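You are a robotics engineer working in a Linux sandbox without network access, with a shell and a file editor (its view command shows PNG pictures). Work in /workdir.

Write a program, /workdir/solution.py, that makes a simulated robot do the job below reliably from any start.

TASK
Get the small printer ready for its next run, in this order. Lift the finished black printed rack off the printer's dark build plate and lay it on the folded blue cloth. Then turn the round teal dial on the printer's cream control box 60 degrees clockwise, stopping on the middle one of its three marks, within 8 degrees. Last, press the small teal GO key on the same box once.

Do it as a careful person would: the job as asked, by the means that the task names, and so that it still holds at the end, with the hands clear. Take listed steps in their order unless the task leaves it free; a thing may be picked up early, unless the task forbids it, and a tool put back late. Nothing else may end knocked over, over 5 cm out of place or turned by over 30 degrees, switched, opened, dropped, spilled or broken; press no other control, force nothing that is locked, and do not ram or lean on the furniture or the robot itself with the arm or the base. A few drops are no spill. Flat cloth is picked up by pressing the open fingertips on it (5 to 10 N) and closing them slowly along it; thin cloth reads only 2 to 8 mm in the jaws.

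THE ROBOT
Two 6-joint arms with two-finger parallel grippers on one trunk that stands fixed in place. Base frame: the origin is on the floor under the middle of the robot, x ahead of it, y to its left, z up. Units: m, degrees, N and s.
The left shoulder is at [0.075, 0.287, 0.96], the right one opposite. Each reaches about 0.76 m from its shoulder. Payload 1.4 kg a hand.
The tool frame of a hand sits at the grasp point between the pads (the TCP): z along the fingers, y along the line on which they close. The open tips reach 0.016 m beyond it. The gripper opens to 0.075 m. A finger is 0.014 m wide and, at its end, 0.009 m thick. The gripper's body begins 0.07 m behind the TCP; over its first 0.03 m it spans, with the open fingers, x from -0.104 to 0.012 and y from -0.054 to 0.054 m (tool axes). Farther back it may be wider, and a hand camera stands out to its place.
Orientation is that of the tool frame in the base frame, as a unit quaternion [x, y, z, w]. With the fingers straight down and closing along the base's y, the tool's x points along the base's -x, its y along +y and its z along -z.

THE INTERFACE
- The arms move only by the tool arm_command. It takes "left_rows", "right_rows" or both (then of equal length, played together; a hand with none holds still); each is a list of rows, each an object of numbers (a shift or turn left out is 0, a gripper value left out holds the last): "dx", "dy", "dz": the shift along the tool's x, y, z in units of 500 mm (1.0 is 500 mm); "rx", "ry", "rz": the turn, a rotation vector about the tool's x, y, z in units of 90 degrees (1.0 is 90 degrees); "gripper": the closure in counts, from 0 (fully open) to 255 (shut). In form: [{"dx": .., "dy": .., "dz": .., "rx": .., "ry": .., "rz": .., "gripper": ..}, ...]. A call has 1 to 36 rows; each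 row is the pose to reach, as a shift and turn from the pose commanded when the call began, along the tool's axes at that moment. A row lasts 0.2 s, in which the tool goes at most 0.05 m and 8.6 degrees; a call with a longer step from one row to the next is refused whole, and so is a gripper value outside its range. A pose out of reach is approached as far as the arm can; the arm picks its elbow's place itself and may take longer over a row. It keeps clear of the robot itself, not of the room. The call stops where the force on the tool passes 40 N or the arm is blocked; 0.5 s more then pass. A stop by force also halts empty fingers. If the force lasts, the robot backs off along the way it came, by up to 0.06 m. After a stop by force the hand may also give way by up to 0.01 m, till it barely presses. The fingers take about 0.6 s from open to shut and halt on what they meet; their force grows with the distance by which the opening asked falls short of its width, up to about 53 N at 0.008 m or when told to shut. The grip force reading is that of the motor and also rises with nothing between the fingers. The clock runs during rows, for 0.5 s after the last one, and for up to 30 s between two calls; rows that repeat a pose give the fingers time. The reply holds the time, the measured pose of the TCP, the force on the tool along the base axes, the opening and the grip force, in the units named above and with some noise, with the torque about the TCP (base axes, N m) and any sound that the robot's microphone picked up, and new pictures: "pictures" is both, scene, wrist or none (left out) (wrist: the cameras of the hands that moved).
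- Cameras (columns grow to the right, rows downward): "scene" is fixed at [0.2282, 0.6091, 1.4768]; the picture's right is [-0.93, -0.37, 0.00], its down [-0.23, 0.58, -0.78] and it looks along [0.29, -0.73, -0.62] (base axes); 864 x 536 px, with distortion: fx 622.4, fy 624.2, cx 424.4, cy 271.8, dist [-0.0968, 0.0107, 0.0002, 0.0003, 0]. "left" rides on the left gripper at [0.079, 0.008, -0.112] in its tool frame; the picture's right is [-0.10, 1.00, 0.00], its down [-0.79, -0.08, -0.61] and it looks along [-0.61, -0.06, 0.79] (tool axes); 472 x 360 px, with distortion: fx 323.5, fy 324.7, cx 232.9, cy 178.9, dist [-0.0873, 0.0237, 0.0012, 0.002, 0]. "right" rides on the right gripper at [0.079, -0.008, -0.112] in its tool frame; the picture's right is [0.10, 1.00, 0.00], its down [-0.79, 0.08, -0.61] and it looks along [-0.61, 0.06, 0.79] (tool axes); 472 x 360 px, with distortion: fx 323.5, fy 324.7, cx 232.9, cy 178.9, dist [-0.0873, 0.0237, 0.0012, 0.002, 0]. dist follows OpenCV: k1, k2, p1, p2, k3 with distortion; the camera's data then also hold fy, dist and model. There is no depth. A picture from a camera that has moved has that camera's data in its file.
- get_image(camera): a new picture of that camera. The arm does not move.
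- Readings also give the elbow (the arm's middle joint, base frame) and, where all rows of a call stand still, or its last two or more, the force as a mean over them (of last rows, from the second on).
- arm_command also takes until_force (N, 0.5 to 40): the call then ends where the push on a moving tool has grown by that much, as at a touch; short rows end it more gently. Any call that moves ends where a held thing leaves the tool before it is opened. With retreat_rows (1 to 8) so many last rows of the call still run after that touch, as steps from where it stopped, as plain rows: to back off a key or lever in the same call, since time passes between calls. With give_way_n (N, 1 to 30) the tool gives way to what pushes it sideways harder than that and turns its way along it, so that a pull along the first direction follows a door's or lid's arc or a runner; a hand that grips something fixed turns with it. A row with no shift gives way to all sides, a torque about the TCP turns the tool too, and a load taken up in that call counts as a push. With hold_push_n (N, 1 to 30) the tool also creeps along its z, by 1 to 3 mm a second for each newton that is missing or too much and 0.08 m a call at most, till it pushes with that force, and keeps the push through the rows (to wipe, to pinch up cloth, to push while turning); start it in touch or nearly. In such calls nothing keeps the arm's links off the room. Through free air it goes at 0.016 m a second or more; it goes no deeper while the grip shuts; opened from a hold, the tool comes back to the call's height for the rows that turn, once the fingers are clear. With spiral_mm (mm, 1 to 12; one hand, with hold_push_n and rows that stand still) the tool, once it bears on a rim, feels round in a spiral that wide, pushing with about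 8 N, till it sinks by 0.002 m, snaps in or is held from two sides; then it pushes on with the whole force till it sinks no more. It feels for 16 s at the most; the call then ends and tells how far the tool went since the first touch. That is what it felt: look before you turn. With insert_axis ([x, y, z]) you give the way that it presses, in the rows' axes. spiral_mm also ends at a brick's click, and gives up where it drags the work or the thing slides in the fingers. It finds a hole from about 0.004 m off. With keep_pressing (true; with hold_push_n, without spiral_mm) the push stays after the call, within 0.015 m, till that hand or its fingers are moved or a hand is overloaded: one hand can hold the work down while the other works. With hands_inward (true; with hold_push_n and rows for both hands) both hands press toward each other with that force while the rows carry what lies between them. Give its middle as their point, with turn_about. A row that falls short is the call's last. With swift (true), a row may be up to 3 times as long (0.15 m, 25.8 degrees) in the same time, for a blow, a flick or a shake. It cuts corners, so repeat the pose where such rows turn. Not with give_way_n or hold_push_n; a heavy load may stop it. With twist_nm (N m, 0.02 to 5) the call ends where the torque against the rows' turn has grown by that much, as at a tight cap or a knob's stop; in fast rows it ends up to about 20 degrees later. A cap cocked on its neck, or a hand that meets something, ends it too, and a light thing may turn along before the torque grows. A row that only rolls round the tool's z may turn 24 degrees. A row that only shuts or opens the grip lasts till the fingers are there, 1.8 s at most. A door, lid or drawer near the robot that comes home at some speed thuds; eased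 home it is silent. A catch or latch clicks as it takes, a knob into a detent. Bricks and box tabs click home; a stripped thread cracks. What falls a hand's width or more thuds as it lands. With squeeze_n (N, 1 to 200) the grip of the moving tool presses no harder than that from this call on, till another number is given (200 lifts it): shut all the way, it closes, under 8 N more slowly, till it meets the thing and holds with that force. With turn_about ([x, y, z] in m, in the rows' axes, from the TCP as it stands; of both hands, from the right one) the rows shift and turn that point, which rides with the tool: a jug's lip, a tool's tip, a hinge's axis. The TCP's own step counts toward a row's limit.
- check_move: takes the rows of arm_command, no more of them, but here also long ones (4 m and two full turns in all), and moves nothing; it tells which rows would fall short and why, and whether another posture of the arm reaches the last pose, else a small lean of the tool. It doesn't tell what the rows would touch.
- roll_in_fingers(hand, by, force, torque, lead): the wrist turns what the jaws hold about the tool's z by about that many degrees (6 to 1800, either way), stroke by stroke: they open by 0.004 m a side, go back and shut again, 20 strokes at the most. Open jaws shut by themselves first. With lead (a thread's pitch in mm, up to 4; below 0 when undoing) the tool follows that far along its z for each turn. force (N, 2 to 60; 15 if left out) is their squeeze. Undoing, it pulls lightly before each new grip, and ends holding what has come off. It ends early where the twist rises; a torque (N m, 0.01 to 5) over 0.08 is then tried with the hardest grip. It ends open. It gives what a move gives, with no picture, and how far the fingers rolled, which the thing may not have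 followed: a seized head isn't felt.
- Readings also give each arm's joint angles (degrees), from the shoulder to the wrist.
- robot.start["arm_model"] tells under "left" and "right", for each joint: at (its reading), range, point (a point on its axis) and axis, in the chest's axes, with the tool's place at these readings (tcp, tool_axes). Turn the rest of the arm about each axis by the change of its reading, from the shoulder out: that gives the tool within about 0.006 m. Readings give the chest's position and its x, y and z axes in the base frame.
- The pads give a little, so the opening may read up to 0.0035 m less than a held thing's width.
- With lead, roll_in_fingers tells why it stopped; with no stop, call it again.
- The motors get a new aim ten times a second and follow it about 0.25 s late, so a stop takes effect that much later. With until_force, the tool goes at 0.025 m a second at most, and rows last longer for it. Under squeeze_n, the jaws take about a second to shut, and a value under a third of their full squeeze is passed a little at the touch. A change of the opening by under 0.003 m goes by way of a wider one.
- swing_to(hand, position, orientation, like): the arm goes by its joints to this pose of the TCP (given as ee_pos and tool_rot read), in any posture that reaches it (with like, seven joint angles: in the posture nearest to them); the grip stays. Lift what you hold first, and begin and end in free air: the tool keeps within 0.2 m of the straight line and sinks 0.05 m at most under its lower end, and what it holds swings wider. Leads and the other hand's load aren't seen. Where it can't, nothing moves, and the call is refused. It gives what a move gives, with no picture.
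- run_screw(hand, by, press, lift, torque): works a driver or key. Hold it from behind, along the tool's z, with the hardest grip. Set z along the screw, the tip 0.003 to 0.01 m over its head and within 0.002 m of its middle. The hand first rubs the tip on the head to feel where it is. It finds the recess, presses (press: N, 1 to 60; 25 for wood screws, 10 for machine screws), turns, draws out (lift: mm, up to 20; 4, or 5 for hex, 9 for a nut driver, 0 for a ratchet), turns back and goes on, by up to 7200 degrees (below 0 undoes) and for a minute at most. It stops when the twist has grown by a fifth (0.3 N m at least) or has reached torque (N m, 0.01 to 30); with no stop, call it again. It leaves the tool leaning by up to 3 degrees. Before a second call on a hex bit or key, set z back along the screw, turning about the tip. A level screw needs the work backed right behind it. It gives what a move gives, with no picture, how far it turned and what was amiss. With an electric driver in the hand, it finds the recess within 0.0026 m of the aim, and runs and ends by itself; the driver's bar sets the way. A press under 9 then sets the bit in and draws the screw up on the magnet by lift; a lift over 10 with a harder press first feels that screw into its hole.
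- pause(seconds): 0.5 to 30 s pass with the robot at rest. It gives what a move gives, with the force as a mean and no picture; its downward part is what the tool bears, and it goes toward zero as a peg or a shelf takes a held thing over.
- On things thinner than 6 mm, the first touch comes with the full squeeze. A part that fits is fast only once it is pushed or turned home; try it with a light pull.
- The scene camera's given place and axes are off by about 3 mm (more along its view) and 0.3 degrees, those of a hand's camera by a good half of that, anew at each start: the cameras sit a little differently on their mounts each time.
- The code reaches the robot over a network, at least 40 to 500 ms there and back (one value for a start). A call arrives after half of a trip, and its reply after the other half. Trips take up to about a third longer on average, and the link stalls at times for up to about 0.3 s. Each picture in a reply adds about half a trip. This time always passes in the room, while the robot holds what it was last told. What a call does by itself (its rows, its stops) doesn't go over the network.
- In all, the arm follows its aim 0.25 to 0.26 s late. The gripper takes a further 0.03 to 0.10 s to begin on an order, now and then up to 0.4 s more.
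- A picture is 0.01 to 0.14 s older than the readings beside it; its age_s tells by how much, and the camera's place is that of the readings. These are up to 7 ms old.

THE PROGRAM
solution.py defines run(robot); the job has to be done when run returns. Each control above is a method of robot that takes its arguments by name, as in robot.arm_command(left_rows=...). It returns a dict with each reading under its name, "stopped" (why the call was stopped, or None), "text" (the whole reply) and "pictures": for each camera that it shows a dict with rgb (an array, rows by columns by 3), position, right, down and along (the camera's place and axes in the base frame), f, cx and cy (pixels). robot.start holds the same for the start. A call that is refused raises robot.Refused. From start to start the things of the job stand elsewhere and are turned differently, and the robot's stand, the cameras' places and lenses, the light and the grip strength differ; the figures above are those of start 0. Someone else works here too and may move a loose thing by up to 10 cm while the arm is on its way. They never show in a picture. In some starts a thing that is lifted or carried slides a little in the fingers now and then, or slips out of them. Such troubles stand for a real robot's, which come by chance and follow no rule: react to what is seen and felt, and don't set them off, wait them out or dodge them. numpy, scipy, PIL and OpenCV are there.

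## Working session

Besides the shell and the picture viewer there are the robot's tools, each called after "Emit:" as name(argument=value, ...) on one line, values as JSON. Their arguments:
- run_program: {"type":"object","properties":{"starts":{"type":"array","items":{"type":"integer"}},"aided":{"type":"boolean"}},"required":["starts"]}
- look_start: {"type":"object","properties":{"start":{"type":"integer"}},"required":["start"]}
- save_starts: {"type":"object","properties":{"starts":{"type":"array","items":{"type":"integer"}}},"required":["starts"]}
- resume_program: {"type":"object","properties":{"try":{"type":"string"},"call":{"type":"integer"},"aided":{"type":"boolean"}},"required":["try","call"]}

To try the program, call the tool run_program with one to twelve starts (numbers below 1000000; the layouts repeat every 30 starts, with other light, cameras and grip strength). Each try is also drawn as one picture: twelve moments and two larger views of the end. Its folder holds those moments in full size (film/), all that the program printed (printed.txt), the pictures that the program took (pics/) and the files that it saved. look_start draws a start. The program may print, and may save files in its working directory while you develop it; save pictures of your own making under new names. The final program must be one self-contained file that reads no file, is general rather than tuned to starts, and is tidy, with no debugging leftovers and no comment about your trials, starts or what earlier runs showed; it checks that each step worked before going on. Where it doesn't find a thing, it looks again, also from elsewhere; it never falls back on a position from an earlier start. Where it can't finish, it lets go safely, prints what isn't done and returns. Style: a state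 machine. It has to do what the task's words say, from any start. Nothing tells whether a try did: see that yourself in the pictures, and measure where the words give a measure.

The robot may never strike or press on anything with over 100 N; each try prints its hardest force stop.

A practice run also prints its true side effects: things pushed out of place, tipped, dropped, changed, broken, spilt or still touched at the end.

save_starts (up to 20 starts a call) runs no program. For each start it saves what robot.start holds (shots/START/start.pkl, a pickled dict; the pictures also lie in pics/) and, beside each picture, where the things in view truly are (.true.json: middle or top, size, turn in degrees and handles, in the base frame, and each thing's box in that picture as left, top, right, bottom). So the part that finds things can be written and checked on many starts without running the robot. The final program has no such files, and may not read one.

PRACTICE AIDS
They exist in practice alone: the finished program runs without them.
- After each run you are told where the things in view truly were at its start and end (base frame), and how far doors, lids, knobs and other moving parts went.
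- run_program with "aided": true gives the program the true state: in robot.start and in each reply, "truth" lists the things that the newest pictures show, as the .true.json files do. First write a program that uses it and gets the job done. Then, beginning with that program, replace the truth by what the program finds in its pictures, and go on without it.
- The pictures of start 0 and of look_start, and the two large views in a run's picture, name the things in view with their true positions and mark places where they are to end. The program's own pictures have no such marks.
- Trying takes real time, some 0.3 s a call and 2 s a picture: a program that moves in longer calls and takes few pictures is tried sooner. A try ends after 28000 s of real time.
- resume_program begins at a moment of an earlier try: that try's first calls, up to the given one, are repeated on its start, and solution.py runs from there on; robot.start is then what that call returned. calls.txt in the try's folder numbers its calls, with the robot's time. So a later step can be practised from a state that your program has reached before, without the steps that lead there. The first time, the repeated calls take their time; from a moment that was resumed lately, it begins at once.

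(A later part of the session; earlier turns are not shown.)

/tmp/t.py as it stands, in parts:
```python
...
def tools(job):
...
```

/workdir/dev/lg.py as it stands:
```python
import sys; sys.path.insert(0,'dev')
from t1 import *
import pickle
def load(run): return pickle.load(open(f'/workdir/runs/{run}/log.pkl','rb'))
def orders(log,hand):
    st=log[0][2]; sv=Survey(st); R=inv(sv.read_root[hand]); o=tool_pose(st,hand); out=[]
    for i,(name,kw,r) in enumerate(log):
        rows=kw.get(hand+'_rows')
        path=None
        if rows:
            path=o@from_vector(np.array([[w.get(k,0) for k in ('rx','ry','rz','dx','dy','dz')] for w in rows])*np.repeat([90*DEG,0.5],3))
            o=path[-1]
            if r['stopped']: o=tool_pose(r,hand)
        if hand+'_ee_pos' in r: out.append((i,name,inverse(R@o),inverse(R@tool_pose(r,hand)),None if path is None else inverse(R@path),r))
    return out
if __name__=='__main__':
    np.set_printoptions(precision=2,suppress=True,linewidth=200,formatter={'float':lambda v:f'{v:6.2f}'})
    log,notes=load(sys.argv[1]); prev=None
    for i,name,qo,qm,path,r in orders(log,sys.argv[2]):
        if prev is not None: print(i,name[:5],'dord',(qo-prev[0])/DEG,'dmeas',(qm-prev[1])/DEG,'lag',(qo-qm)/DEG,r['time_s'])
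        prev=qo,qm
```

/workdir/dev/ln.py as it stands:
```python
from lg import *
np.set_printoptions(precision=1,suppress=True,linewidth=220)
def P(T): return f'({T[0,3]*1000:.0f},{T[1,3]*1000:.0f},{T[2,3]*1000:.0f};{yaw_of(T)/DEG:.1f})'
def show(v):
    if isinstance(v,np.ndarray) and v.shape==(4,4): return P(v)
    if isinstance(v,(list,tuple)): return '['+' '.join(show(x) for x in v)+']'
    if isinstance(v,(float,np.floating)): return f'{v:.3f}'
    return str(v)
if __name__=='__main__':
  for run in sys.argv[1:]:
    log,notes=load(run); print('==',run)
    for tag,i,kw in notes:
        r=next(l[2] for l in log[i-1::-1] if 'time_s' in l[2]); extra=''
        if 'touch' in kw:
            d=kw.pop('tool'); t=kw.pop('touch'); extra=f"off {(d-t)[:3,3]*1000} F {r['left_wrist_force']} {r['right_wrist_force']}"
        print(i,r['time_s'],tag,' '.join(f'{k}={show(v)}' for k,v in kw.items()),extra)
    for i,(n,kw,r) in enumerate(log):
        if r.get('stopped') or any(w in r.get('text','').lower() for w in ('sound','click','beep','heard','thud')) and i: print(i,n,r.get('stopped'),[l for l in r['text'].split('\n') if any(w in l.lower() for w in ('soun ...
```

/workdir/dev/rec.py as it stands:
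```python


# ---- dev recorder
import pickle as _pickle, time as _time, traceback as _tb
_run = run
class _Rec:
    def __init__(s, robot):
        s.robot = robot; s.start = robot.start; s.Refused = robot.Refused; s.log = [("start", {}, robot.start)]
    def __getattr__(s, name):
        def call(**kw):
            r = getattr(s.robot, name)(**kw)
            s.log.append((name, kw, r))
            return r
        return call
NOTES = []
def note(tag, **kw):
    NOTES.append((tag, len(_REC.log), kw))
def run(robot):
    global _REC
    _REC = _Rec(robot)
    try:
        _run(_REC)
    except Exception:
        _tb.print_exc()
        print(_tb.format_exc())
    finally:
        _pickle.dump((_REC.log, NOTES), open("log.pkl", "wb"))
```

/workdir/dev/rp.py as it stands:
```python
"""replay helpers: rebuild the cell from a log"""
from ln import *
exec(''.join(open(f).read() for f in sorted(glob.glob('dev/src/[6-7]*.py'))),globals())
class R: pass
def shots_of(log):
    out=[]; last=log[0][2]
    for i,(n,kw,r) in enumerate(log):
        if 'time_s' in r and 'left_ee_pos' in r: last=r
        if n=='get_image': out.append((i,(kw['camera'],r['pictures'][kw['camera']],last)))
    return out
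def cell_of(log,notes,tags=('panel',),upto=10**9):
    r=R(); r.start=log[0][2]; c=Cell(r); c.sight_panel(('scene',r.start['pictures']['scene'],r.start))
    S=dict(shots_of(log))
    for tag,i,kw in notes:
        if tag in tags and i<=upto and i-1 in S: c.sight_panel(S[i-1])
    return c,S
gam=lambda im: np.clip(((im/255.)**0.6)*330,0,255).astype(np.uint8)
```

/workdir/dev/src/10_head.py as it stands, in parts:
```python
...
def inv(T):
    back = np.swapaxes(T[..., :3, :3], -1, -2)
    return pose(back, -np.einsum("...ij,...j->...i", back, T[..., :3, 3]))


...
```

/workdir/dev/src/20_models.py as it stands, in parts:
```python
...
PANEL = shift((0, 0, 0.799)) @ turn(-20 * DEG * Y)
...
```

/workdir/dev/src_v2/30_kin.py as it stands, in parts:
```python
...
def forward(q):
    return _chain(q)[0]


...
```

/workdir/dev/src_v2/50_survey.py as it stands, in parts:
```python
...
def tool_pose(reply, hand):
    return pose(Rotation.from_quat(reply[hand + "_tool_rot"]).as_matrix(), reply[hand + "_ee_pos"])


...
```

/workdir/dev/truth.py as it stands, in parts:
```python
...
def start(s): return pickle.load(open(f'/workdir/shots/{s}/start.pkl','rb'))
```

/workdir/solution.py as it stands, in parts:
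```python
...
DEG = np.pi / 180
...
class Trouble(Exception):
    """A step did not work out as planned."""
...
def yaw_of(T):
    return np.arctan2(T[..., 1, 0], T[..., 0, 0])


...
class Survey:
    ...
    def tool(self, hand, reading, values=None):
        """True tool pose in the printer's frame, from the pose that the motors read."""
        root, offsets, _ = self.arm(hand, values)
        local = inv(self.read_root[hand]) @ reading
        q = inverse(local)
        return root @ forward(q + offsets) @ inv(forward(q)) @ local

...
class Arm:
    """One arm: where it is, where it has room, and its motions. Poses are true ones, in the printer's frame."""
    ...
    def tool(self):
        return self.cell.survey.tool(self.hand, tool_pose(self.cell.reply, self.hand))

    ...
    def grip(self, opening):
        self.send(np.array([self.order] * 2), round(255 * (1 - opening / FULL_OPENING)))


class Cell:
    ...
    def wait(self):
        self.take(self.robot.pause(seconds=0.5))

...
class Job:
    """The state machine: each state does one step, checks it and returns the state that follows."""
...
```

```bash
cd /workdir; cat > dev/inj.py <<'E'


# ---- dev: let go of the rack once on the way, to practise the recovery
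_DROPS = [-0.085, -0.07, -0.05, -0.025, 0.0, 0.025, 0.04, 0.055, 0.07, 0.085, 0.10, 0.115]
_follow = Arm.follow
_S = dict(done=False)
def _follow2(self, tools, pace=1.0):
    if self.load is not None and not _S['done']:
        ys = (tools @ self.load)[:, 1, 3]
        if ys.max() > _S['y'] and ys[0] < _S['y']:
            _S['done'] = True
            _follow(self, tools[:np.argmax(ys > _S['y'])], pace)
            note('inject', y=_S['y'], rack=self.tool() @ self.load)
            print('inject', _S['y'], np.round((self.tool() @ self.load)[:3, 3] * 1000), round(yaw_of(self.tool() @ self.load) / DEG))
            self.grip(0.070)
            self.cell.wait()
            self.grip(0)
            raise Trouble("injected drop")
    _follow(self, tools, pace)
Arm.follow = _follow2
def run(robot):
    seed = int(abs(robot.start['right_ee_pos'][0]) * 1e4 + abs(robot.start['left_ee_pos'][1]) * 1e4)
    _S['done'] = False
    _S['y'] = _DROPS[seed % len(_DROPS)]
    Job(robot).run()
E
cat > dev/bi.sh <<'E'
cd /workdir; cat dev/src/*.py dev/inj.py dev/rec.py > solution.py; python -c "import ast;ast.parse(open(\"solution.py\").read())"
E
sh dev/bi.sh
```

```text
(no output)
```

Emit:
run_program(starts=[20,29,8,22,23,12], aided=true)

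```text
start 20: the program ran to its end; ended at 335 s after 158 calls; force stops 0; side effects: none; picture: runs/031_start20/film.png
truly, at the start (base frame, m): printed tool rack middle [0.719, -0.028, 0.86], turned 45.0 degrees; folded cleaning cloth middle [0.406, 0.168, 0.77], turned 145.0 degrees; small printer dial middle [0.535, 0.053, 0.803], turned to 0.0 degrees (shut 0.0, open 120.0); go key middle [0.562, 0.012, 0.794], slid to -0.0 (shut 0.0, open 0.002); small printer type key middle [0.585, 0.032, 0.805], slid to -0.0 (shut 0.0, open 0.002); small printer feed tube middle [0.655, 0.193, 1.117]
truly, at the end (base frame, m): printed tool rack middle [0.411, 0.17, 0.79], turned 17.0 degrees; folded cleaning cloth middle [0.408, 0.17, 0.77], turned 145.0 degrees; small printer dial middle [0.535, 0.053, 0.803], turned to 58.6 degrees (shut 0.0, open 120.0); go key middle [0.562, 0.012, 0.794], slid to -0.0 (shut 0.0, open 0.002); art brush middle [0.21, 0.607, 0.765], turned -43.0 degrees; usb stick middle [0.368, 0.46, 0.764], turned -25.0 degrees; printed enclosure middle [0.35, 0.591, 0.771], turned -45.0 degrees; marker pen middle [0.215, 0.64, 0.769], turned -48.0 degrees; printed plaque middle [0.266, 0.67, 0.767], turned -45.0 degrees; nozzle dish middle [0.428, 0.52, 0.767], turned 45.0 degrees; filler tin lid middle [0.129, 0.716, 0.762], turned -20.0 degrees; filler tin middle [0.198, 0.743, 0.771], turned -45.0 degrees; crimson pla spool middle [0.555, 0.414, 0.81], turned -25.0 degrees; bench scale tare button middle [0.073, 0.774, 0.779], slid to -0.0 (shut 0.0, open 0.002); dryer lid middle [0.407, 0.818, 0.884], turned to -0.0 degrees (shut 0.0, open 95.0)
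truly, parts that move: small printer dial turns from 0 (shut) to 120 (open) degrees: 0 at the start, 0 to 58.6 on the way, 58.6 at the end; go key slides from 0 (shut) to 2 (open) mm: -0 at the start, -0 to 2 on the way, -0 at the end; small printer type key slides from 0 (shut) to 2 (open) mm: -0 at the start, -0 to -0 on the way, -0 at the end; bench scale tare button slides from 0 (shut) to 2 (open) mm: -0 at the start, -0 to -0 on the way, -0 at the end; dryer lid turns from 0 (shut) to 95 (open) degrees: -0 at the start, -0 to -0 on the way, -0 at the end; small printer bed slides from 0 (shut) to 170 (open) mm: 0 at the start, 0 to 0.1 on the way, 0.1 at the end; small printer head slides from -15 (shut) to 210 (open) mm: 0 at the start, 0 to 0 on the way, 0 at the end; small printer power switch turns from -12 (shut) to 12 (open) degrees: 12 at the start, 12 to 12 on the way, 12 at the end
inject -0.07 [104. -73. 872.] -8
lay_rack: injected drop
The printer is ready.

start 29: the program ran to its end; ended at 693 s after 243 calls; force stops 2, the hardest at 40 N; side effects: none; picture: runs/031_start29/film.png
truly, at the start (base frame, m): printed tool rack middle [0.684, -0.063, 0.86], turned 45.0 degrees; folded cleaning cloth middle [0.338, 0.173, 0.77], turned 165.0 degrees; small printer dial middle [0.499, 0.017, 0.803], turned to 0.0 degrees (shut 0.0, open 120.0); go key middle [0.527, -0.023, 0.794], slid to -0.0 (shut 0.0, open 0.002); small printer feed tube middle [0.62, 0.158, 1.117]; small printer type key middle [0.549, -0.003, 0.805], slid to -0.0 (shut 0.0, open 0.002); usb stick middle [0.332, 0.424, 0.764], turned -25.0 degrees; crimson pla spool middle [0.52, 0.379, 0.81], turned -25.0 degrees
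truly, at the end (base frame, m): printed tool rack middle [0.344, 0.177, 0.79], turned 88.0 degrees; folded cleaning cloth middle [0.338, 0.173, 0.77], turned 165.0 degrees; small printer dial middle [0.499, 0.017, 0.803], turned to 58.4 degrees (shut 0.0, open 120.0); go key middle [0.527, -0.023, 0.794], slid to -0.0 (shut 0.0, open 0.002); usb stick middle [0.332, 0.424, 0.764], turned -25.0 degrees; printed enclosure middle [0.314, 0.555, 0.771], turned -45.0 degrees; art brush middle [0.175, 0.571, 0.765], turned -43.0 degrees; marker pen middle [0.18, 0.605, 0.769], turned -48.0 degrees; nozzle dish middle [0.392, 0.485, 0.767], turned 45.0 degrees; printed plaque middle [0.231, 0.634, 0.767], turned -45.0 degrees; dryer dial middle [0.334, 0.634, 0.784], turned to 0.0 degrees (shut 0.0, open 120.0); dryer start key middle [0.294, 0.683, 0.786], slid to -0.0 (shut 0.0, open 0.002); printed sensor case middle [0.438, 0.559, 0.768], turned -54.0 degrees; filler tin middle [0.162, 0.707, 0.771], turned -45.0 degrees; crimson pla spool middle [0.52, 0.379, 0.81], turned -25.0 degrees; filler tin lid middle [0.094, 0.681, 0.762], turned -20.0 degrees
truly, parts that move: small printer dial turns from 0 (shut) to 120 (open) degrees: 0 at the start, 0 to 58.4 on the way, 58.4 at the end; go key slides from 0 (shut) to 2 (open) mm: -0 at the start, -0 to 1.2 on the way, -0 at the end; small printer type key slides from 0 (shut) to 2 (open) mm: -0 at the start, -0 to -0 on the way, -0 at the end; dryer dial turns from 0 (shut) to 120 (open) degrees: 0 at the start, 0 to 0 on the way, 0 at the end; dryer start key slides from 0 (shut) to 2 (open) mm: -0 at the start, -0 to -0 on the way, -0 at the end; small printer head slides from -15 (shut) to 210 (open) mm: 0 at the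 start, 0 to 0 on the way, 0 at the end; small printer bed slides from 0 (shut) to 170 (open) mm: 0 at the start, 0 to 0.3 on the way, 0.3 at the end; small printer beam slides from -80 (shut) to 80 (open) mm: 0 at the start, 0 to 0 on the way, 0 at the end
pick_rack: the rack is no longer where it was
inject -0.05 [105. -52. 873.] 3
lay_rack: injected drop
pick_rack: the fingers did not get down beside the rack
turn_dial: the right arm was stopped: stopped in row 1 (right hand): the force on the tool passed its limit at 40 N (the readings are from after the stop); the commanded pose is now the measured one
turn_dial: the right arm was stopped: stopped in row 1 (right hand): the force on the tool passed its limit at 40 N (the readings are from after the stop); the commanded pose is now the measured one
The printer is ready.

start 8: the program ran to its end; ended at 345 s after 145 calls; force stops 0; side effects: none; picture: runs/031_start8/film.png
truly, at the start (base frame, m): printed tool rack middle [0.688, -0.208, 0.86], turned 139.0 degrees; folded cleaning cloth middle [0.395, 0.039, 0.77], turned 76.0 degrees; small printer dial middle [0.535, -0.089, 0.803], turned to 0.0 degrees (shut 0.0, open 120.0); go key middle [0.562, -0.129, 0.794], slid to -0.0 (shut 0.0, open 0.002); usb stick middle [0.368, 0.318, 0.764], turned -25.0 degrees; brass nozzle middle [0.419, 0.369, 0.769], turned -45.0 degrees; printed enclosure middle [0.35, 0.449, 0.771], turned -45.0 degrees; nozzle dish middle [0.428, 0.378, 0.767], turned 45.0 degrees; brass nozzle middle [0.436, 0.386, 0.769], turned -45.0 degrees; art brush middle [0.211, 0.465, 0.765], turned -43.0 degrees; crimson pla spool middle [0.555, 0.272, 0.81], turned -25.0 degrees; marker pen middle [0.216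, 0.499, 0.769], turned -48.0 degrees; dryer dial middle [0.369, 0.528, 0.784], turned to 0.0 degrees (shut 0.0, open 120.0); printed sensor case middle [0.474, 0.453, 0.768], turned -54.0 degrees; printed plaque middle [0.267, 0.528, 0.767], turned -45.0 degrees; dryer start key middle [0.33, 0.577, 0.786], slid to -0.0 (shut 0.0, open 0.002)
truly, at the end (base frame, m): printed tool rack middle [0.401, 0.045, 0.79], turned -97.0 degrees; folded cleaning cloth middle [0.395, 0.039, 0.77], turned 76.0 degrees; small printer dial middle [0.535, -0.089, 0.803], turned to 59.2 degrees (shut 0.0, open 120.0); go key middle [0.562, -0.129, 0.794], slid to -0.0 (shut 0.0, open 0.002); marker pen middle [0.216, 0.499, 0.769], turned -48.0 degrees; art brush middle [0.211, 0.465, 0.765], turned -43.0 degrees; printed plaque middle [0.267, 0.528, 0.767], turned -45.0 degrees; printed enclosure middle [0.35, 0.449, 0.771], turned -45.0 degrees; dryer start key middle [0.33, 0.577, 0.786], slid to -0.0 (shut 0.0, open 0.002); filler tin middle [0.198, 0.601, 0.771], turned -45.0 degrees; dryer dial middle [0.369, 0.528, 0.784], turned to 0.0 degrees (shut 0.0, open 120.0); filler tin lid middle [0.129, 0.575, 0.762], turned -20.0 degrees; dryer lid middle [0.407, 0.676, 0.884], turned to -0.0 degrees (shut 0.0, open 95.0); usb stick middle [0.368, 0.318, 0.764], turned -25.0 degrees; bench scale tare button middle [0.074, 0.632, 0.779], slid to -0.0 (shut 0.0, open 0.002); brass nozzle middle [0.419, 0.369, 0.769], turned -45.0 degrees
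truly, parts that move: small printer dial turns from 0 (shut) to 120 (open) degrees: 0 at the start, 0 to 59.3 on the way, 59.2 at the end; go key slides from 0 (shut) to 2 (open) mm: -0 at the start, -0 to 2 on the way, -0 at the end; dryer dial turns from 0 (shut) to 120 (open) degrees: 0 at the start, 0 to 0 on the way, 0 at the end; dryer start key slides from 0 (shut) to 2 (open) mm: -0 at the start, -0 to -0 on the way, -0 at the end; dryer lid turns from 0 (shut) to 95 (open) degrees: -0 at the start, -0 to -0 on the way, -0 at the end; small printer type key slides from 0 (shut) to 2 (open) mm: -0 at the start, -0 to -0 on the way, -0 at the end; small printer bed slides from 0 (shut) to 170 (open) mm: 0 at the start, 0 to 0.3 on the way, 0.3 at the end; small printer head slides from -15 (shut) to 210 (open) mm: 0 at the start, 0 to 0 on the way, 0 at the end
inject -0.025 [109. -27. 876.] 164
lay_rack: injected drop
The printer is ready.

start 22: the program ran to its end; ended at 777 s after 181 calls; force stops 0; side effects: tool rack was dropped, not set down; picture: runs/031_start22/film.png
truly, at the start (base frame, m): printed tool rack middle [0.719, -0.098, 0.86], turned 45.0 degrees; folded cleaning cloth middle [0.427, 0.078, 0.77], turned 24.0 degrees; small printer dial middle [0.535, -0.018, 0.803], turned to 0.0 degrees (shut 0.0, open 120.0); go key middle [0.562, -0.059, 0.794], slid to -0.0 (shut 0.0, open 0.002); small printer type key middle [0.585, -0.039, 0.805], slid to -0.0 (shut 0.0, open 0.002); small printer feed tube middle [0.655, 0.122, 1.117]; usb stick middle [0.368, 0.389, 0.764], turned -25.0 degrees; crimson pla spool middle [0.555, 0.343, 0.81], turned -25.0 degrees
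truly, at the end (base frame, m): printed tool rack middle [0.648, 0.092, 0.802], turned 88.0 degrees; folded cleaning cloth middle [0.427, 0.078, 0.77], turned 24.0 degrees; small printer dial middle [0.535, -0.018, 0.803], turned to 0.0 degrees (shut 0.0, open 120.0); go key middle [0.562, -0.059, 0.794], slid to -0.0 (shut 0.0, open 0.002); printed enclosure middle [0.35, 0.52, 0.771], turned -45.0 degrees; usb stick middle [0.368, 0.389, 0.764], turned -25.0 degrees; dryer dial middle [0.369, 0.598, 0.784], turned to 0.0 degrees (shut 0.0, open 120.0); brass nozzle middle [0.418, 0.44, 0.769], turned -45.0 degrees; nozzle dish middle [0.428, 0.449, 0.767], turned 45.0 degrees; printed sensor case middle [0.474, 0.523, 0.768], turned -54.0 degrees; dryer lid middle [0.407, 0.747, 0.884], turned to -0.0 degrees (shut 0.0, open 95.0); glue stick middle [0.498, 0.605, 0.808], turned -45.0 degrees; crimson pla spool middle [0.555, 0.343, 0.81], turned -25.0 degrees; filament dryer middle [0.413, 0.753, 0.796], turned -45.0 degrees
truly, parts that move: small printer dial turns from 0 (shut) to 120 (open) degrees: 0 at the start, 0 to 0 on the way, 0 at the end; go key slides from 0 (shut) to 2 (open) mm: -0 at the start, -0 to -0 on the way, -0 at the end; small printer type key slides from 0 (shut) to 2 (open) mm: -0 at the start, -0 to -0 on the way, -0 at the end; dryer dial turns from 0 (shut) to 120 (open) degrees: 0 at the start, 0 to 0 on the way, 0 at the end; dryer lid turns from 0 (shut) to 95 (open) degrees: -0 at the start, -0 to -0 on the way, -0 at the end; small printer bed slides from 0 (shut) to 170 (open) mm: 0 at the start, 0 to 0 on the way, 0 at the end; small printer head slides from -15 (shut) to 210 (open) mm: 0 at the start, 0 to 0 on the way,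 0 at the end; small printer power switch turns from -12 (shut) to 12 (open) degrees: 12 at the start, 12 to 12 on the way, 12 at the end
inject 0.0 [110.  -5. 868.] 5
lay_rack: injected drop
find_things: it is out of reach of both arms
find_things: it is out of reach of both arms
find_things: it is out of reach of both arms
find_things: it is out of reach of both arms
find_things: it is out of reach of both arms
find_things: it is out of reach of both arms
find_things: it is out of reach of both arms
find_things: it is out of reach of both arms
find_things: it is out of reach of both arms
Not done: lay the rack on the cloth; turn the dial to its middle mark; press GO

start 23: the program ran to its end; ended at 340 s after 133 calls; force stops 0; side effects: none; picture: runs/031_start23/film.png
truly, at the start (base frame, m): printed tool rack middle [0.649, -0.099, 0.86], turned 45.0 degrees; folded cleaning cloth middle [0.254, 0.18, 0.77], turned 72.0 degrees; small printer dial middle [0.464, -0.018, 0.803], turned to 0.0 degrees (shut 0.0, open 120.0); go key middle [0.491, -0.059, 0.794], slid to -0.0 (shut 0.0, open 0.002); small printer feed tube middle [0.585, 0.122, 1.117]; small printer type key middle [0.514, -0.039, 0.805], slid to -0.0 (shut 0.0, open 0.002); usb stick middle [0.297, 0.389, 0.764], turned -25.0 degrees; crimson pla spool middle [0.484, 0.343, 0.81], turned -25.0 degrees; small printer power switch middle [0.629, 0.152, 0.85], turned to 12.0 degrees (shut -12.0, open 12.0); small printer head middle [0.682, 0.037, 0.984], slid to 0.0 (shut -0.015, open 0.21); small printer head cable middle [0.661, 0.102, 1.186]
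truly, at the end (base frame, m): printed tool rack middle [0.256, 0.178, 0.79], turned 118.0 degrees; folded cleaning cloth middle [0.254, 0.181, 0.77], turned 72.0 degrees; small printer dial middle [0.464, -0.018, 0.803], turned to 59.2 degrees (shut 0.0, open 120.0); go key middle [0.491, -0.059, 0.794], slid to -0.0 (shut 0.0, open 0.002); printed enclosure middle [0.279, 0.52, 0.771], turned -45.0 degrees; art brush middle [0.14, 0.536, 0.765], turned -43.0 degrees; usb stick middle [0.297, 0.389, 0.764], turned -25.0 degrees; marker pen middle [0.145, 0.569, 0.769], turned -48.0 degrees; dryer dial middle [0.298, 0.598, 0.784], turned to 0.0 degrees (shut 0.0, open 120.0); printed plaque middle [0.196, 0.599, 0.767], turned -45.0 degrees; nozzle dish middle [0.357, 0.449, 0.767], turned 45.0 degrees; dryer start key middle [0.259, 0.648, 0.786], slid to -0.0 (shut 0.0, open 0.002); printed sensor case middle [0.403, 0.523, 0.768], turned -54.0 degrees; glue stick middle [0.428, 0.605, 0.808], turned -45.0 degrees; filler tin middle [0.127, 0.672, 0.771], turned -45.0 degrees; dryer lid middle [0.337, 0.747, 0.884], turned to -0.0 degrees (shut 0.0, open 95.0)
truly, parts that move: small printer dial turns from 0 (shut) to 120 (open) degrees: 0 at the start, 0 to 59.2 on the way, 59.2 at the end; go key slides from 0 (shut) to 2 (open) mm: -0 at the start, -0 to 2 on the way, -0 at the end; small printer type key slides from 0 (shut) to 2 (open) mm: -0 at the start, -0 to -0 on the way, -0 at the end; small printer power switch turns from -12 (shut) to 12 (open) degrees: 12 at the start, 12 to 12 on the way, 12 at the end; small printer head slides from -15 (shut) to 210 (open) mm: 0 at the start, 0 to 0 on the way, 0 at the end; dryer dial turns from 0 (shut) to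 120 (open) degrees: 0 at the start, 0 to 0 on the way, 0 at the end; dryer start key slides from 0 (shut) to 2 (open) mm: -0 at the start, -0 to -0 on the way, -0 at the end; dryer lid turns from 0 (shut) to 95 (open) degrees: -0 at the start, -0 to -0 on the way, -0 at the end
lay_rack: the right arm was stopped: stopped in row 9 (right hand): the held thing left the tool; the commanded pose is now the measured one
The printer is ready.

start 12: the program ran to its end; ended at 388 s after 148 calls; force stops 0; side effects: none; picture: runs/031_start12/film.png
truly, at the start (base frame, m): printed tool rack middle [0.755, -0.134, 0.86], turned 45.0 degrees; folded cleaning cloth middle [0.414, 0.069, 0.77], turned 82.0 degrees; small printer dial middle [0.57, -0.053, 0.803], turned to 0.0 degrees (shut 0.0, open 120.0); go key middle [0.597, -0.094, 0.794], slid to -0.0 (shut 0.0, open 0.002); usb stick middle [0.403, 0.354, 0.764], turned -25.0 degrees; printed enclosure middle [0.385, 0.485, 0.771], turned -45.0 degrees; nozzle dish middle [0.463, 0.414, 0.767], turned 45.0 degrees; art brush middle [0.246, 0.501, 0.765], turned -43.0 degrees; marker pen middle [0.251, 0.534, 0.769], turned -48.0 degrees; crimson pla spool middle [0.59, 0.308, 0.81], turned -25.0 degrees; printed plaque middle [0.302, 0.564, 0.767], turned -45.0 degrees; dryer dial middle [0.404, 0.563, 0.784], turned to 0.0 degrees (shut 0.0, open 120.0); printed sensor case middle [0.509, 0.488, 0.768], turned -54.0 degrees; small printer type key middle [0.62, -0.074, 0.805], slid to -0.0 (shut 0.0, open 0.002); glue stick middle [0.534, 0.569, 0.808], turned -45.0 degrees; filler tin middle [0.233, 0.636, 0.771], turned -45.0 degrees
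truly, at the end (base frame, m): printed tool rack middle [0.422, 0.078, 0.79], turned 36.0 degrees; folded cleaning cloth middle [0.405, 0.067, 0.77], turned 81.0 degrees; small printer dial middle [0.57, -0.053, 0.803], turned to 59.0 degrees (shut 0.0, open 120.0); go key middle [0.597, -0.094, 0.794], slid to -0.0 (shut 0.0, open 0.002); art brush middle [0.246, 0.501, 0.765], turned -43.0 degrees; marker pen middle [0.251, 0.534, 0.769], turned -48.0 degrees; printed plaque middle [0.302, 0.564, 0.767], turned -45.0 degrees; printed enclosure middle [0.385, 0.485, 0.771], turned -45.0 degrees; filler tin lid middle [0.165, 0.61, 0.762], turned -20.0 degrees; filler tin middle [0.233, 0.636, 0.771], turned -45.0 degrees; dryer dial middle [0.404, 0.563, 0.784], turned to 0.0 degrees (shut 0.0, open 120.0); usb stick middle [0.403, 0.354, 0.764], turned -25.0 degrees; nozzle dish middle [0.463, 0.414, 0.767], turned 45.0 degrees; dryer lid middle [0.442, 0.712, 0.884], turned to -0.0 degrees (shut 0.0, open 95.0); printed sensor case middle [0.509, 0.488, 0.768], turned -54.0 degrees; glue stick middle [0.534, 0.569, 0.808], turned -45.0 degrees
truly, parts that move: small printer dial turns from 0 (shut) to 120 (open) degrees: 0 at the start, 0 to 59 on the way, 59 at the end; go key slides from 0 (shut) to 2 (open) mm: -0 at the start, -0 to 1.8 on the way, -0 at the end; dryer dial turns from 0 (shut) to 120 (open) degrees: 0 at the start, 0 to 0 on the way, 0 at the end; small printer type key slides from 0 (shut) to 2 (open) mm: -0 at the start, -0 to -0 on the way, -0 at the end; dryer lid turns from 0 (shut) to 95 (open) degrees: -0 at the start, -0 to -0 on the way, -0 at the end; small printer head slides from -15 (shut) to 210 (open) mm: 0 at the start,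 0 to 0 on the way, 0 at the end; small printer bed slides from 0 (shut) to 170 (open) mm: 0 at the start, 0 to 0.1 on the way, 0.1 at the end; small printer beam slides from -80 (shut) to 80 (open) mm: 0 at the start, 0 to 0 on the way, 0 at the end
inject 0.055 [114.  51. 867.] 7
lay_rack: injected drop
The printer is ready.
```

```bash
cd /workdir; python dev/ln.py 031_start29 | cut -c1-240
```

```text
== 031_start29
7 12.1 panel ok=True 
11 22.8 panel ok=True 
14 28.5 panel ok=True 
17 33.3 panel ok=True 
19 35.1 cloth cloth=(-8,216,780;33.0) match=0.556 
22 39.9 cloth cloth=(-4,224,780;30.0) match=0.893 
24 42.0 racks fits=[[(73,-188,850;-0.9) 0.657] [(-21,-189,850;90.2) 0.339]] 
27 49.3 racks fits=[[(73,-188,850;-0.9) 0.733] [(73,-188,850;-0.8) 0.733]] 
31 63.5 racks fits=[[(73,-188,850;-0.5) 0.731] [(73,-188,850;-0.6) 0.729]] 
38 85.5 racks fits=[[(-21,-200,850;90.1) 0.522] [(-59,437,760;44.7) 0.401]] 
38 85.5 hover rack=(73,-188,850;-0.5) here=0.289 best=(-21,-200,850;90.1) there=0.522 own=0.605 
38 85.5 trouble text=the rack is no longer where it was 
44 99.7 cloth cloth=(-8,216,780;33.0) match=0.303 
47 107.7 cloth cloth=(-6,222,780;30.0) match=0.856 
49 109.6 racks fits=[[(73,-188,850;-1.1) 0.651] [(-21,-188,850;90.2) 0.346]] 
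52 116.7 racks fits=[[(72,-190,850;-0.9) 0.592] [(72,-192,850;-0.4) 0.584]] 
56 129.8 racks fits=[[(72,-190,850;-0.6) 0.599] [(72,-190,850;-0.4) 0.598]] 
69 161.9 down height=0.001 
70 163.2 shut opening=0.062 grip=(0,-0,15;-180.0) off [ 7.  -2.2  3. ] F [0.5, 0.6, 0.7] [6.0, 1.3, 2.5]
72 168.5 inject y=-0.050 rack=(105,-52,873;2.8) 
75 172.5 trouble text=injected drop 
79 176.4 cloth cloth=(-6,214,780;30.0) match=0.004 
82 186.0 cloth cloth=(-6,222,780;30.0) match=0.863 
84 187.9 racks fits=[[(-21,-188,850;90.2) 0.401] [(103,-49,760;0.4) 0.321]] 
87 199.0 racks fits=[[(135,-81,833;70.0) 0.661] [(107,-54,811;-7.3) 0.611]] 
90 233.2 racks fits=[[(109,-56,812;-7.7) 0.563] [(109,-56,812;-7.9) 0.562]] 
94 272.7 racks fits=[[(99,-58,802;-11.3) 0.566] [(110,-57,811;-9.0) 0.564]] 
97 297.9 racks fits=[[(105,-55,805;-10.3) 0.482] [(101,-54,800;-8.2) 0.478]] 
100 321.8 racks fits=[[(110,-52,808;-6.7) 0.644] [(110,-52,807;-6.3) 0.640]] 
103 348.3 racks fits=[[(110,-52,807;-6.3) 0.598] [(110,-52,807;-6.3) 0.598]] 
112 379.5 racks fits=[[(109,-46,799;-7.8) 0.532] [(104,-50,760;2.0) 0.417]] 
112 379.5 hover rack=(110,-52,807;-6.3) here=0.532 best=(109,-46,799;-7.8) there=0.532 own=0.672 
113 386.6 down height=0.017 
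113 386.6 trouble text=the fingers did not get down beside the rack 
119 393.5 cloth cloth=(-6,214,780;30.0) match=0.104 
122 400.9 cloth cloth=(-8,222,780;33.0) match=0.897 
124 402.7 racks fits=[[(-21,-190,850;90.1) 0.408] [(56,-111,850;-0.1) 0.351]] 
127 411.0 racks fits=[[(135,-82,835;69.8) 0.636] [(107,-54,812;-6.9) 0.614]] 
130 439.7 racks fits=[[(108,-55,810;-6.4) 0.572] [(108,-55,810;-6.6) 0.571]] 
134 479.0 racks fits=[[(109,-57,811;-8.3) 0.617] [(108,-56,807;-8.4) 0.611]] 
145 524.1 racks fits=[[(110,-42,794;-8.3) 0.630] [(-21,-189,850;90.2) 0.380]] 
145 524.1 hover rack=(109,-57,811;-8.3) here=0.630 best=(110,-42,794;-8.3) there=0.630 own=0.806 
148 535.5 down height=0.001 
149 536.8 shut opening=0.062 grip=(-72,-0,12;180.0) off [2.1 1.  2.4] F [-0.4, 0.8, 1.2] [2.1, 2.5, 2.2]
155 547.5 overcloth here=0.448 best=(-8,216,780;30.0) there=0.475 opening=0.062 
161 556.3 down height=0.006 opening=0.062 
168 569.3 laid fit=0.823 rack=(2,225,780;42.6) cloth=(-8,218,780;30.0) 
171 576.6 panel ok=True 
171 576.6 pointer angle=1.048 
180 591.0 down height=0.001 
181 591.9 trouble text=the right arm was stopped: stopped in row 1 (right hand): the force on the tool passed its limit at 40 N (the readings are from after the stop); the commanded pose is now the measured one 
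188 600.9 panel ok=True 
188 600.9 pointer angle=1.051 
197 615.0 down height=0.002 
198 616.0 trouble text=the right arm was stopped: stopped in row 1 (right hand): the force on the tool passed its limit at 40 N (the readings are from after the stop); the commanded pose is now the measured one 
205 625.0 panel ok=True 
205 625.0 pointer angle=1.054 
213 637.7 down height=0.001 
214 639.0 shut opening=0.032 off [-0.8 -0.6  1.7] F [0.6, -0.1, 0.6] [-2.9, -2.8, 2.2]
222 654.5 panel ok=True 
222 654.5 pointer angle=0.028 
225 658.2 panel ok=True 
234 670.8 press bearing=0.009 off [ 3.9 -1.3  2.5] F [-0.8, 0.3, 0.6] [0.1, -0.6, 2.7]
239 678.0 panel ok=True 
243 688.1 panel ok=True 
243 688.1 display same=0.250 clicks=1 
180 arm_command stopped in row 1 (right hand): the force on the tool passed its limit at 40 N (the readings are from after the stop); the commanded pose is now the measured one []
197 arm_command stopped in row 1 (right hand): the force on the tool passed its limit at 40 N (the readings are from after the stop); the commanded pose is now the measured one []
214 arm_command None ['heard: click']
233 arm_command None ['heard: click']
```

View /workdir/runs/031_start22/film.png

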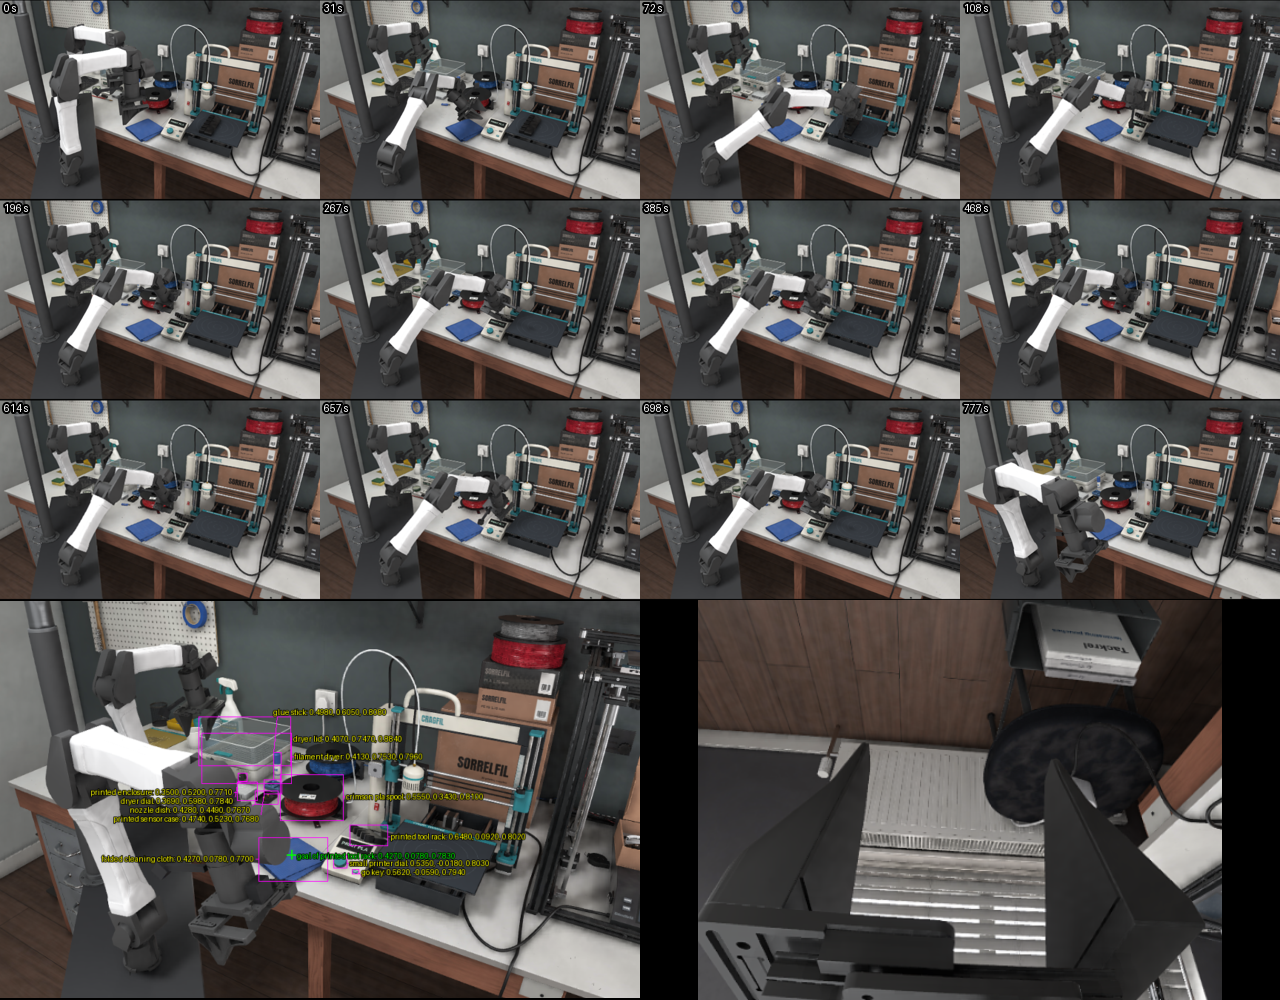

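```bash
cd /workdir; cat > dev/t16.py <<'E'
from rp import *
log,notes=load(sys.argv[1]); c,S=cell_of(log,notes,upto=int(sys.argv[2]))
np.set_printoptions(precision=1,suppress=True,linewidth=220)
O={i:(qo,qm) for i,name,qo,qm,path,r in orders(log,'right')}
for i in range(int(sys.argv[2]),int(sys.argv[3])):
    n,kw,r=log[i]
    if 'right_ee_pos' not in r: continue
    T=inv(PANEL)@c.survey.tool('right',tool_pose(r,'right'))
    Oo=inv(PANEL)@c.survey.tool('right',c.survey.read_root['right']@forward(O[i][0]))
    print(i,n,len(kw.get('right_rows',[])),kw.get('right_rows',[{}])[0].get('gripper'),'tcp',T[:3,3]*1000,'order',Oo[:3,3]*1000,'y',T[:3,1]*10,'z',T[:3,2]*10,'F',r['right_wrist_force'],r['right_opening'],r['right_grasp_force'],bool(r['stopped']))
E
python dev/t16.py 031_start29 171 217; python dev/ln.py 031_start22 | cut -c1-200 | sed -n 10,40p
```

```text
171 arm_command 2 85 tcp [ 33.9  23.6 105.5] order [ 32.2  19.7 103.5] y [-9.3 -3.4  1.4] z [ 0.2 -4.2 -9.1] F [-1.3, -1.2, -0.1] 0.0501 0.1 False
172 arm_command 7 None tcp [-1.3 -0.6 60. ] order [ 0.2 -1.9 65. ] y [-9.9 -1.1  0.1] z [ -0.1  -0.  -10. ] F [5.1, 4.3, -0.5] 0.0501 0.0 False
173 arm_command 2 None tcp [-1.4 -2.1 62.6] order [ 1.7 -3.2 70. ] y [-9.9 -1.   0.1] z [ -0.1   0.  -10. ] F [5.7, 4.3, -1.5] 0.0501 0.1 False
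174 arm_command 4 None tcp [ 2.7 -2.3 54.7] order [ 1.6 -2.5 50. ] y [-9.9 -1.  -0.1] z [  0.1   0.  -10. ] F [-2.0, -2.8, 1.2] 0.0501 0.2 False
175 arm_command 2 None tcp [-0.4 -1.3 43.6] order [-0.9 -1.3 40.3] y [-9.9 -1.   0. ] z [ -0.  -0. -10.] F [-4.3, -3.1, 1.7] 0.0501 0.0 False
176 arm_command 6 None tcp [-0.8 -0.9 17. ] order [ 0.  -0.2 13.1] y [-10.   -1.    0.1] z [ -0.1   0.  -10. ] F [-5.4, -5.4, 0.4] 0.05 0.0 False
177 arm_command 2 None tcp [-0.8 -0.9 16.8] order [-1.2 -0.2  9.8] y [-10.   -1.    0.1] z [ -0.1   0.  -10. ] F [-2.6, -2.5, 2.5] 0.05 0.2 False
178 arm_command 2 None tcp [-0.8 -1.  16.6] order [-2.4 -0.2  6.7] y [-10.   -1.    0.1] z [ -0.1  -0.  -10. ] F [-3.0, -2.8, 2.9] 0.05 0.1 False
179 arm_command 2 None tcp [-0.9 -1.  16.4] order [-3.5 -0.2  3.8] y [-10.   -1.    0.1] z [ -0.1  -0.  -10. ] F [-2.5, -2.3, 4.6] 0.0499 0.0 False
180 arm_command 2 255 tcp [ 0.3 -2.2 17.6] order [ 0.3 -2.2 17.6] y [-10.  -1.   0.] z [ -0.  -0. -10.] F [2.4, 1.3, 0.8] 0.0322 52.3 True
181 pause 0 None tcp [ 0.3 -2.  17.5] order [ 0.3 -2.2 17.6] y [-10.  -1.   0.] z [ -0.   -0.1 -10. ] F [2.0, 0.5, 0.2] 0.0325 4.9 False
182 arm_command 2 76 tcp [ 0.4 -2.  17.4] order [ 0.3 -2.2 17.6] y [-10.  -1.   0.] z [ -0.   -0.1 -10. ] F [0.7, 0.2, 0.4] 0.0524 0.1 False
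183 arm_command 7 None tcp [-0.2 -2.5 60.8] order [ 0.8 -3.7 67.4] y [-10.   -0.9   0.1] z [ -0.1  -0.  -10. ] F [4.5, 3.4, -0.9] 0.0524 0.1 False
184 arm_command 2 0 tcp [-2.7 -2.5 60.9] order [ 0.8 -3.7 67.4] y [-10.   -0.9   0.2] z [ -0.2  -0.  -10. ] F [2.6, 2.1, -0.5] 0.0747 0.1 False
185 arm_command 5 None tcp [26.7  3.8 98.2] order [ 29.3   4.5 101.3] y [-9.6 -2.7  0.8] z [ 0.1 -3.  -9.5] F [-4.0, -6.4, -1.9] 0.0747 0.1 False
186 pause 0 None tcp [26.8  3.8 98.3] order [ 29.3   4.5 101.3] y [-9.6 -2.7  0.8] z [ 0.1 -3.  -9.5] F [-1.8, -1.8, -0.6] 0.0747 0.1 False
188 arm_command 2 85 tcp [27.2  4.  98.5] order [ 29.3   4.5 101.3] y [-9.6 -2.7  0.8] z [ 0.1 -3.  -9.5] F [-0.6, -2.6, -0.3] 0.0495 0.0 False
189 arm_command 5 None tcp [-3.3  0.8 57.9] order [ 0.4 -1.5 65. ] y [-9.9 -1.1  0.2] z [ -0.1  -0.  -10. ] F [6.2, 6.8, -1.0] 0.0495 0.1 False
190 arm_command 2 None tcp [-1.2 -1.9 62.6] order [ 4.2 -3.7 72.2] y [-9.9 -1.1  0.1] z [ -0.1  -0.  -10. ] F [3.5, 4.2, -0.7] 0.0495 0.1 False
191 arm_command 4 None tcp [ 1.8 -1.6 54.3] order [ 4.1 -3.  52.2] y [-9.9 -1.  -0.1] z [  0.1  -0.  -10. ] F [-4.0, -2.5, 0.0] 0.0495 0.0 False
192 arm_command 2 None tcp [ 1.2 -0.5 44.5] order [ 2.6 -2.1 42.9] y [-9.9 -1.  -0.1] z [  0.1   0.  -10. ] F [-4.4, -3.9, 1.1] 0.0495 0.0 False
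193 arm_command 6 None tcp [ 2.  -0.4 17.7] order [ 3.5 -1.  15.7] y [-9.9 -1.  -0.1] z [  0.1   0.  -10. ] F [-4.1, -2.7, 0.4] 0.0495 0.0 False
194 arm_command 2 None tcp [ 2.5 -0.6 16.8] order [ 1.6 -1.1 10.8] y [-9.9 -1.  -0.1] z [  0.1   0.  -10. ] F [-2.8, -1.0, 2.1] 0.0498 0.2 False
195 arm_command 2 None tcp [ 2.5 -0.1 16.3] order [ 0.  -1.1  6.6] y [-9.9 -1.  -0.1] z [  0.1   0.  -10. ] F [-3.3, -2.8, 4.5] 0.0498 0.7 False
196 arm_command 2 None tcp [ 2.5 -0.1 16.2] order [-1.4 -1.1  2.7] y [-9.9 -1.  -0.1] z [  0.1   0.  -10. ] F [-3.1, -1.9, 6.5] 0.0498 0.0 False
197 arm_command 2 255 tcp [ 0.2 -0.8 17.4] order [ 0.2 -0.8 17.4] y [-10.  -1.   0.] z [  0.  -0. -10.] F [1.2, 0.1, -0.2] 0.039 0.0 True
198 pause 0 None tcp [ 0.2 -0.9 17.3] order [ 0.2 -0.8 17.4] y [-10.  -1.   0.] z [  0.  -0. -10.] F [-0.7, 0.5, 0.3] 0.039 0.1 False
199 arm_command 2 54 tcp [ 0.2 -0.9 17.4] order [ 0.2 -0.8 17.4] y [-10.  -1.   0.] z [  0.  -0. -10.] F [0.7, 0.2, 0.2] 0.0591 0.1 False
200 arm_command 7 None tcp [ 0.3 -2.  59.9] order [ 0.4 -2.6 67.4] y [-10.   -1.    0.1] z [ -0.1  -0.1 -10. ] F [3.3, 3.2, -0.2] 0.0591 0.0 False
201 arm_command 2 0 tcp [-1.5 -1.6 60.6] order [ 0.4 -2.6 67.4] y [-10.   -1.    0.1] z [ -0.1  -0.  -10. ] F [3.8, 3.6, -1.1] 0.0749 0.1 False
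202 arm_command 5 None tcp [ 41.2   2.3 104.7] order [ 40.1   4.3 102.4] y [-9.8 -1.7  1.4] z [-0.9 -2.9 -9.5] F [-7.4, -10.0, -1.9] 0.0749 0.1 False
203 pause 0 None tcp [ 41.4   2.4 104.7] order [ 40.1   4.3 102.4] y [-9.8 -1.7  1.4] z [-0.9 -2.9 -9.5] F [-3.2, -5.9, -1.3] 0.0749 0.1 False
205 arm_command 2 85 tcp [ 41.9   2.5 104.9] order [ 40.1   4.3 102.4] y [-9.7 -1.7  1.5] z [-0.9 -3.  -9.5] F [-0.9, -1.3, 0.5] 0.0502 0.1 False
206 arm_command 5 None tcp [-2.   0.6 58.5] order [ 0.5 -1.2 65.1] y [-9.9 -1.1  0.2] z [ -0.2  -0.1 -10. ] F [4.6, 4.7, 0.1] 0.0502 0.1 False
207 arm_command 2 None tcp [ 0.1 -2.  64.7] order [ 3.  -3.  71.7] y [-9.9 -1.1 -0. ] z [  0.  -0. -10.] F [3.3, 3.5, -2.1] 0.0502 0.1 False
208 arm_command 4 None tcp [ 2.2 -1.7 54.1] order [ 2.8 -2.3 51.7] y [-9.9 -1.1 -0.2] z [  0.2  -0.  -10. ] F [-5.0, -3.4, 0.4] 0.0502 0.2 False
209 arm_command 2 None tcp [ 2.5 -2.1 46.5] order [ 1.  -1.1 42.7] y [-9.9 -1.1 -0.1] z [  0.1   0.  -10. ] F [-6.0, -3.9, 1.5] 0.0502 0.1 False
210 arm_command 2 None tcp [-0.2  0.1 43.3] order [-1.1  0.5 41.3] y [-9.9 -1.   0. ] z [ -0.   0. -10.] F [1.5, -0.2, -0.6] 0.0502 0.0 False
211 arm_command 6 None tcp [-1.3  0.1 16.9] order [-0.3  1.6 14.1] y [-9.9 -1.   0.1] z [ -0.1   0.  -10. ] F [-5.3, -4.2, 0.8] 0.0498 0.1 False
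212 arm_command 2 None tcp [-1.3  0.3 16.7] order [-1.4  1.6 11.2] y [-10.   -1.    0.1] z [ -0.1   0.  -10. ] F [-4.8, -3.0, 2.7] 0.0498 0.1 False
213 arm_command 2 255 tcp [-0.   0.  16.9] order [-1.4  1.6 11.2] y [-10.   -1.    0.1] z [ -0.1   0.  -10. ] F [-2.9, -2.8, 2.2] 0.0321 52.2 False
214 arm_command 20 None tcp [-2.3  0.4 16.6] order [-2.5  1.6  8.3] y [-6.  8. -0.] z [ -0.1  -0.1 -10. ] F [-4.4, -4.7, 2.1] 0.0321 52.6 False
215 arm_command 2 None tcp [-1.5  0.2 17.6] order [-2.3  0.4 16.6] y [-6.  8. -0.] z [ -0.1  -0.1 -10. ] F [7.5, 6.4, 0.5] 0.0321 51.4 False
216 arm_command 2 109 tcp [-1.  -0.4 17.6] order [-2.3  0.4 16.6] y [-6.  8. -0.] z [ -0.1  -0.1 -10. ] F [3.7, 3.4, 1.5] 0.0433 0.1 False
40 80.0 racks fits=[[(-44,497,760;-134.8) 0.384] [(27,-316,850;2.6) 0.304]] 
40 80.0 hover rack=(71,-189,850;-0.5) here=0.247 best=(-44,497,760;-134.8) there=0.384 own=0.476 
45 93.6 down height=0.001 
46 95.3 shut opening=0.062 grip=(-16,-0,14;-180.0) off [ 6.6 -1.3  2.8] F [0.2, 0.1, 0.6] [-4.8, -0.4, 1.7]
48 100.9 inject y=0.000 rack=(110,-5,868;5.1) 
51 104.7 trouble text=injected drop 
55 108.8 cloth cloth=(-16,140,780;69.0) match=0.933 
57 110.7 racks fits=[[(146,-60,760;-2.0) 0.335] [(179,-265,850;-91.1) 0.292]] 
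60 122.5 racks fits=[[(154,-1,792;43.2) 0.659] [(154,-1,792;43.4) 0.657]] 
64 161.1 racks fits=[[(151,-2,795;42.5) 0.624] [(151,-3,795;42.6) 0.622]] 
64 161.1 trouble text=it is out of reach of both arms 
69 195.6 cloth cloth=(-16,140,780;69.0) match=0.932 
71 197.5 racks fits=[[(179,-265,850;-91.2) 0.283] [(80,-109,850;4.0) 0.254]] 
74 208.2 racks fits=[[(153,-3,792;42.2) 0.683] [(81,-57,830;23.2) 0.614]] 
78 237.9 racks fits=[[(151,-2,795;42.7) 0.652] [(152,-2,795;42.8) 0.652]] 
78 237.9 trouble text=it is out of reach of both arms 
83 265.1 cloth cloth=(-16,140,780;69.0) match=0.932 
85 266.7 racks fits=[[(146,-60,760;-1.8) 0.305] [(179,-263,850;-90.3) 0.277]] 
88 273.7 racks fits=[[(155,-2,791;43.2) 0.736] [(155,-2,791;43.1) 0.735]] 
92 297.4 racks fits=[[(152,-2,795;42.8) 0.631] [(152,-2,795;42.7) 0.629]] 
92 297.4 trouble text=it is out of reach of both arms 
97 323.3 cloth cloth=(-16,140,780;69.0) match=0.932 
99 324.9 racks fits=[[(179,-264,850;-91.2) 0.287] [(80,-109,850;3.1) 0.254]] 
102 331.8 racks fits=[[(153,-3,792;42.1) 0.692] [(84,-58,828;25.8) 0.547]] 
106 356.8 racks fits=[[(151,-2,795;42.6) 0.652] [(151,-2,795;42.5) 0.651]] 
106 356.8 trouble text=it is out of reach of both arms 
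111 388.1 cloth cloth=(-16,140,780;69.0) match=0.932 
113 389.8 racks fits=[[(146,-60,760;-1.4) 0.321] [(179,-265,850;-91.1) 0.277]] 
116 398.7 racks fits=[[(155,-2,791;42.9) 0.729] [(154,-2,792;43.3) 0.728]] 
120 432.0 racks fits=[[(151,-2,796;42.8) 0.620] [(151,-3,795;42.3) 0.619]] 
120 432.0 trouble text=it is out of reach of both arms 
```

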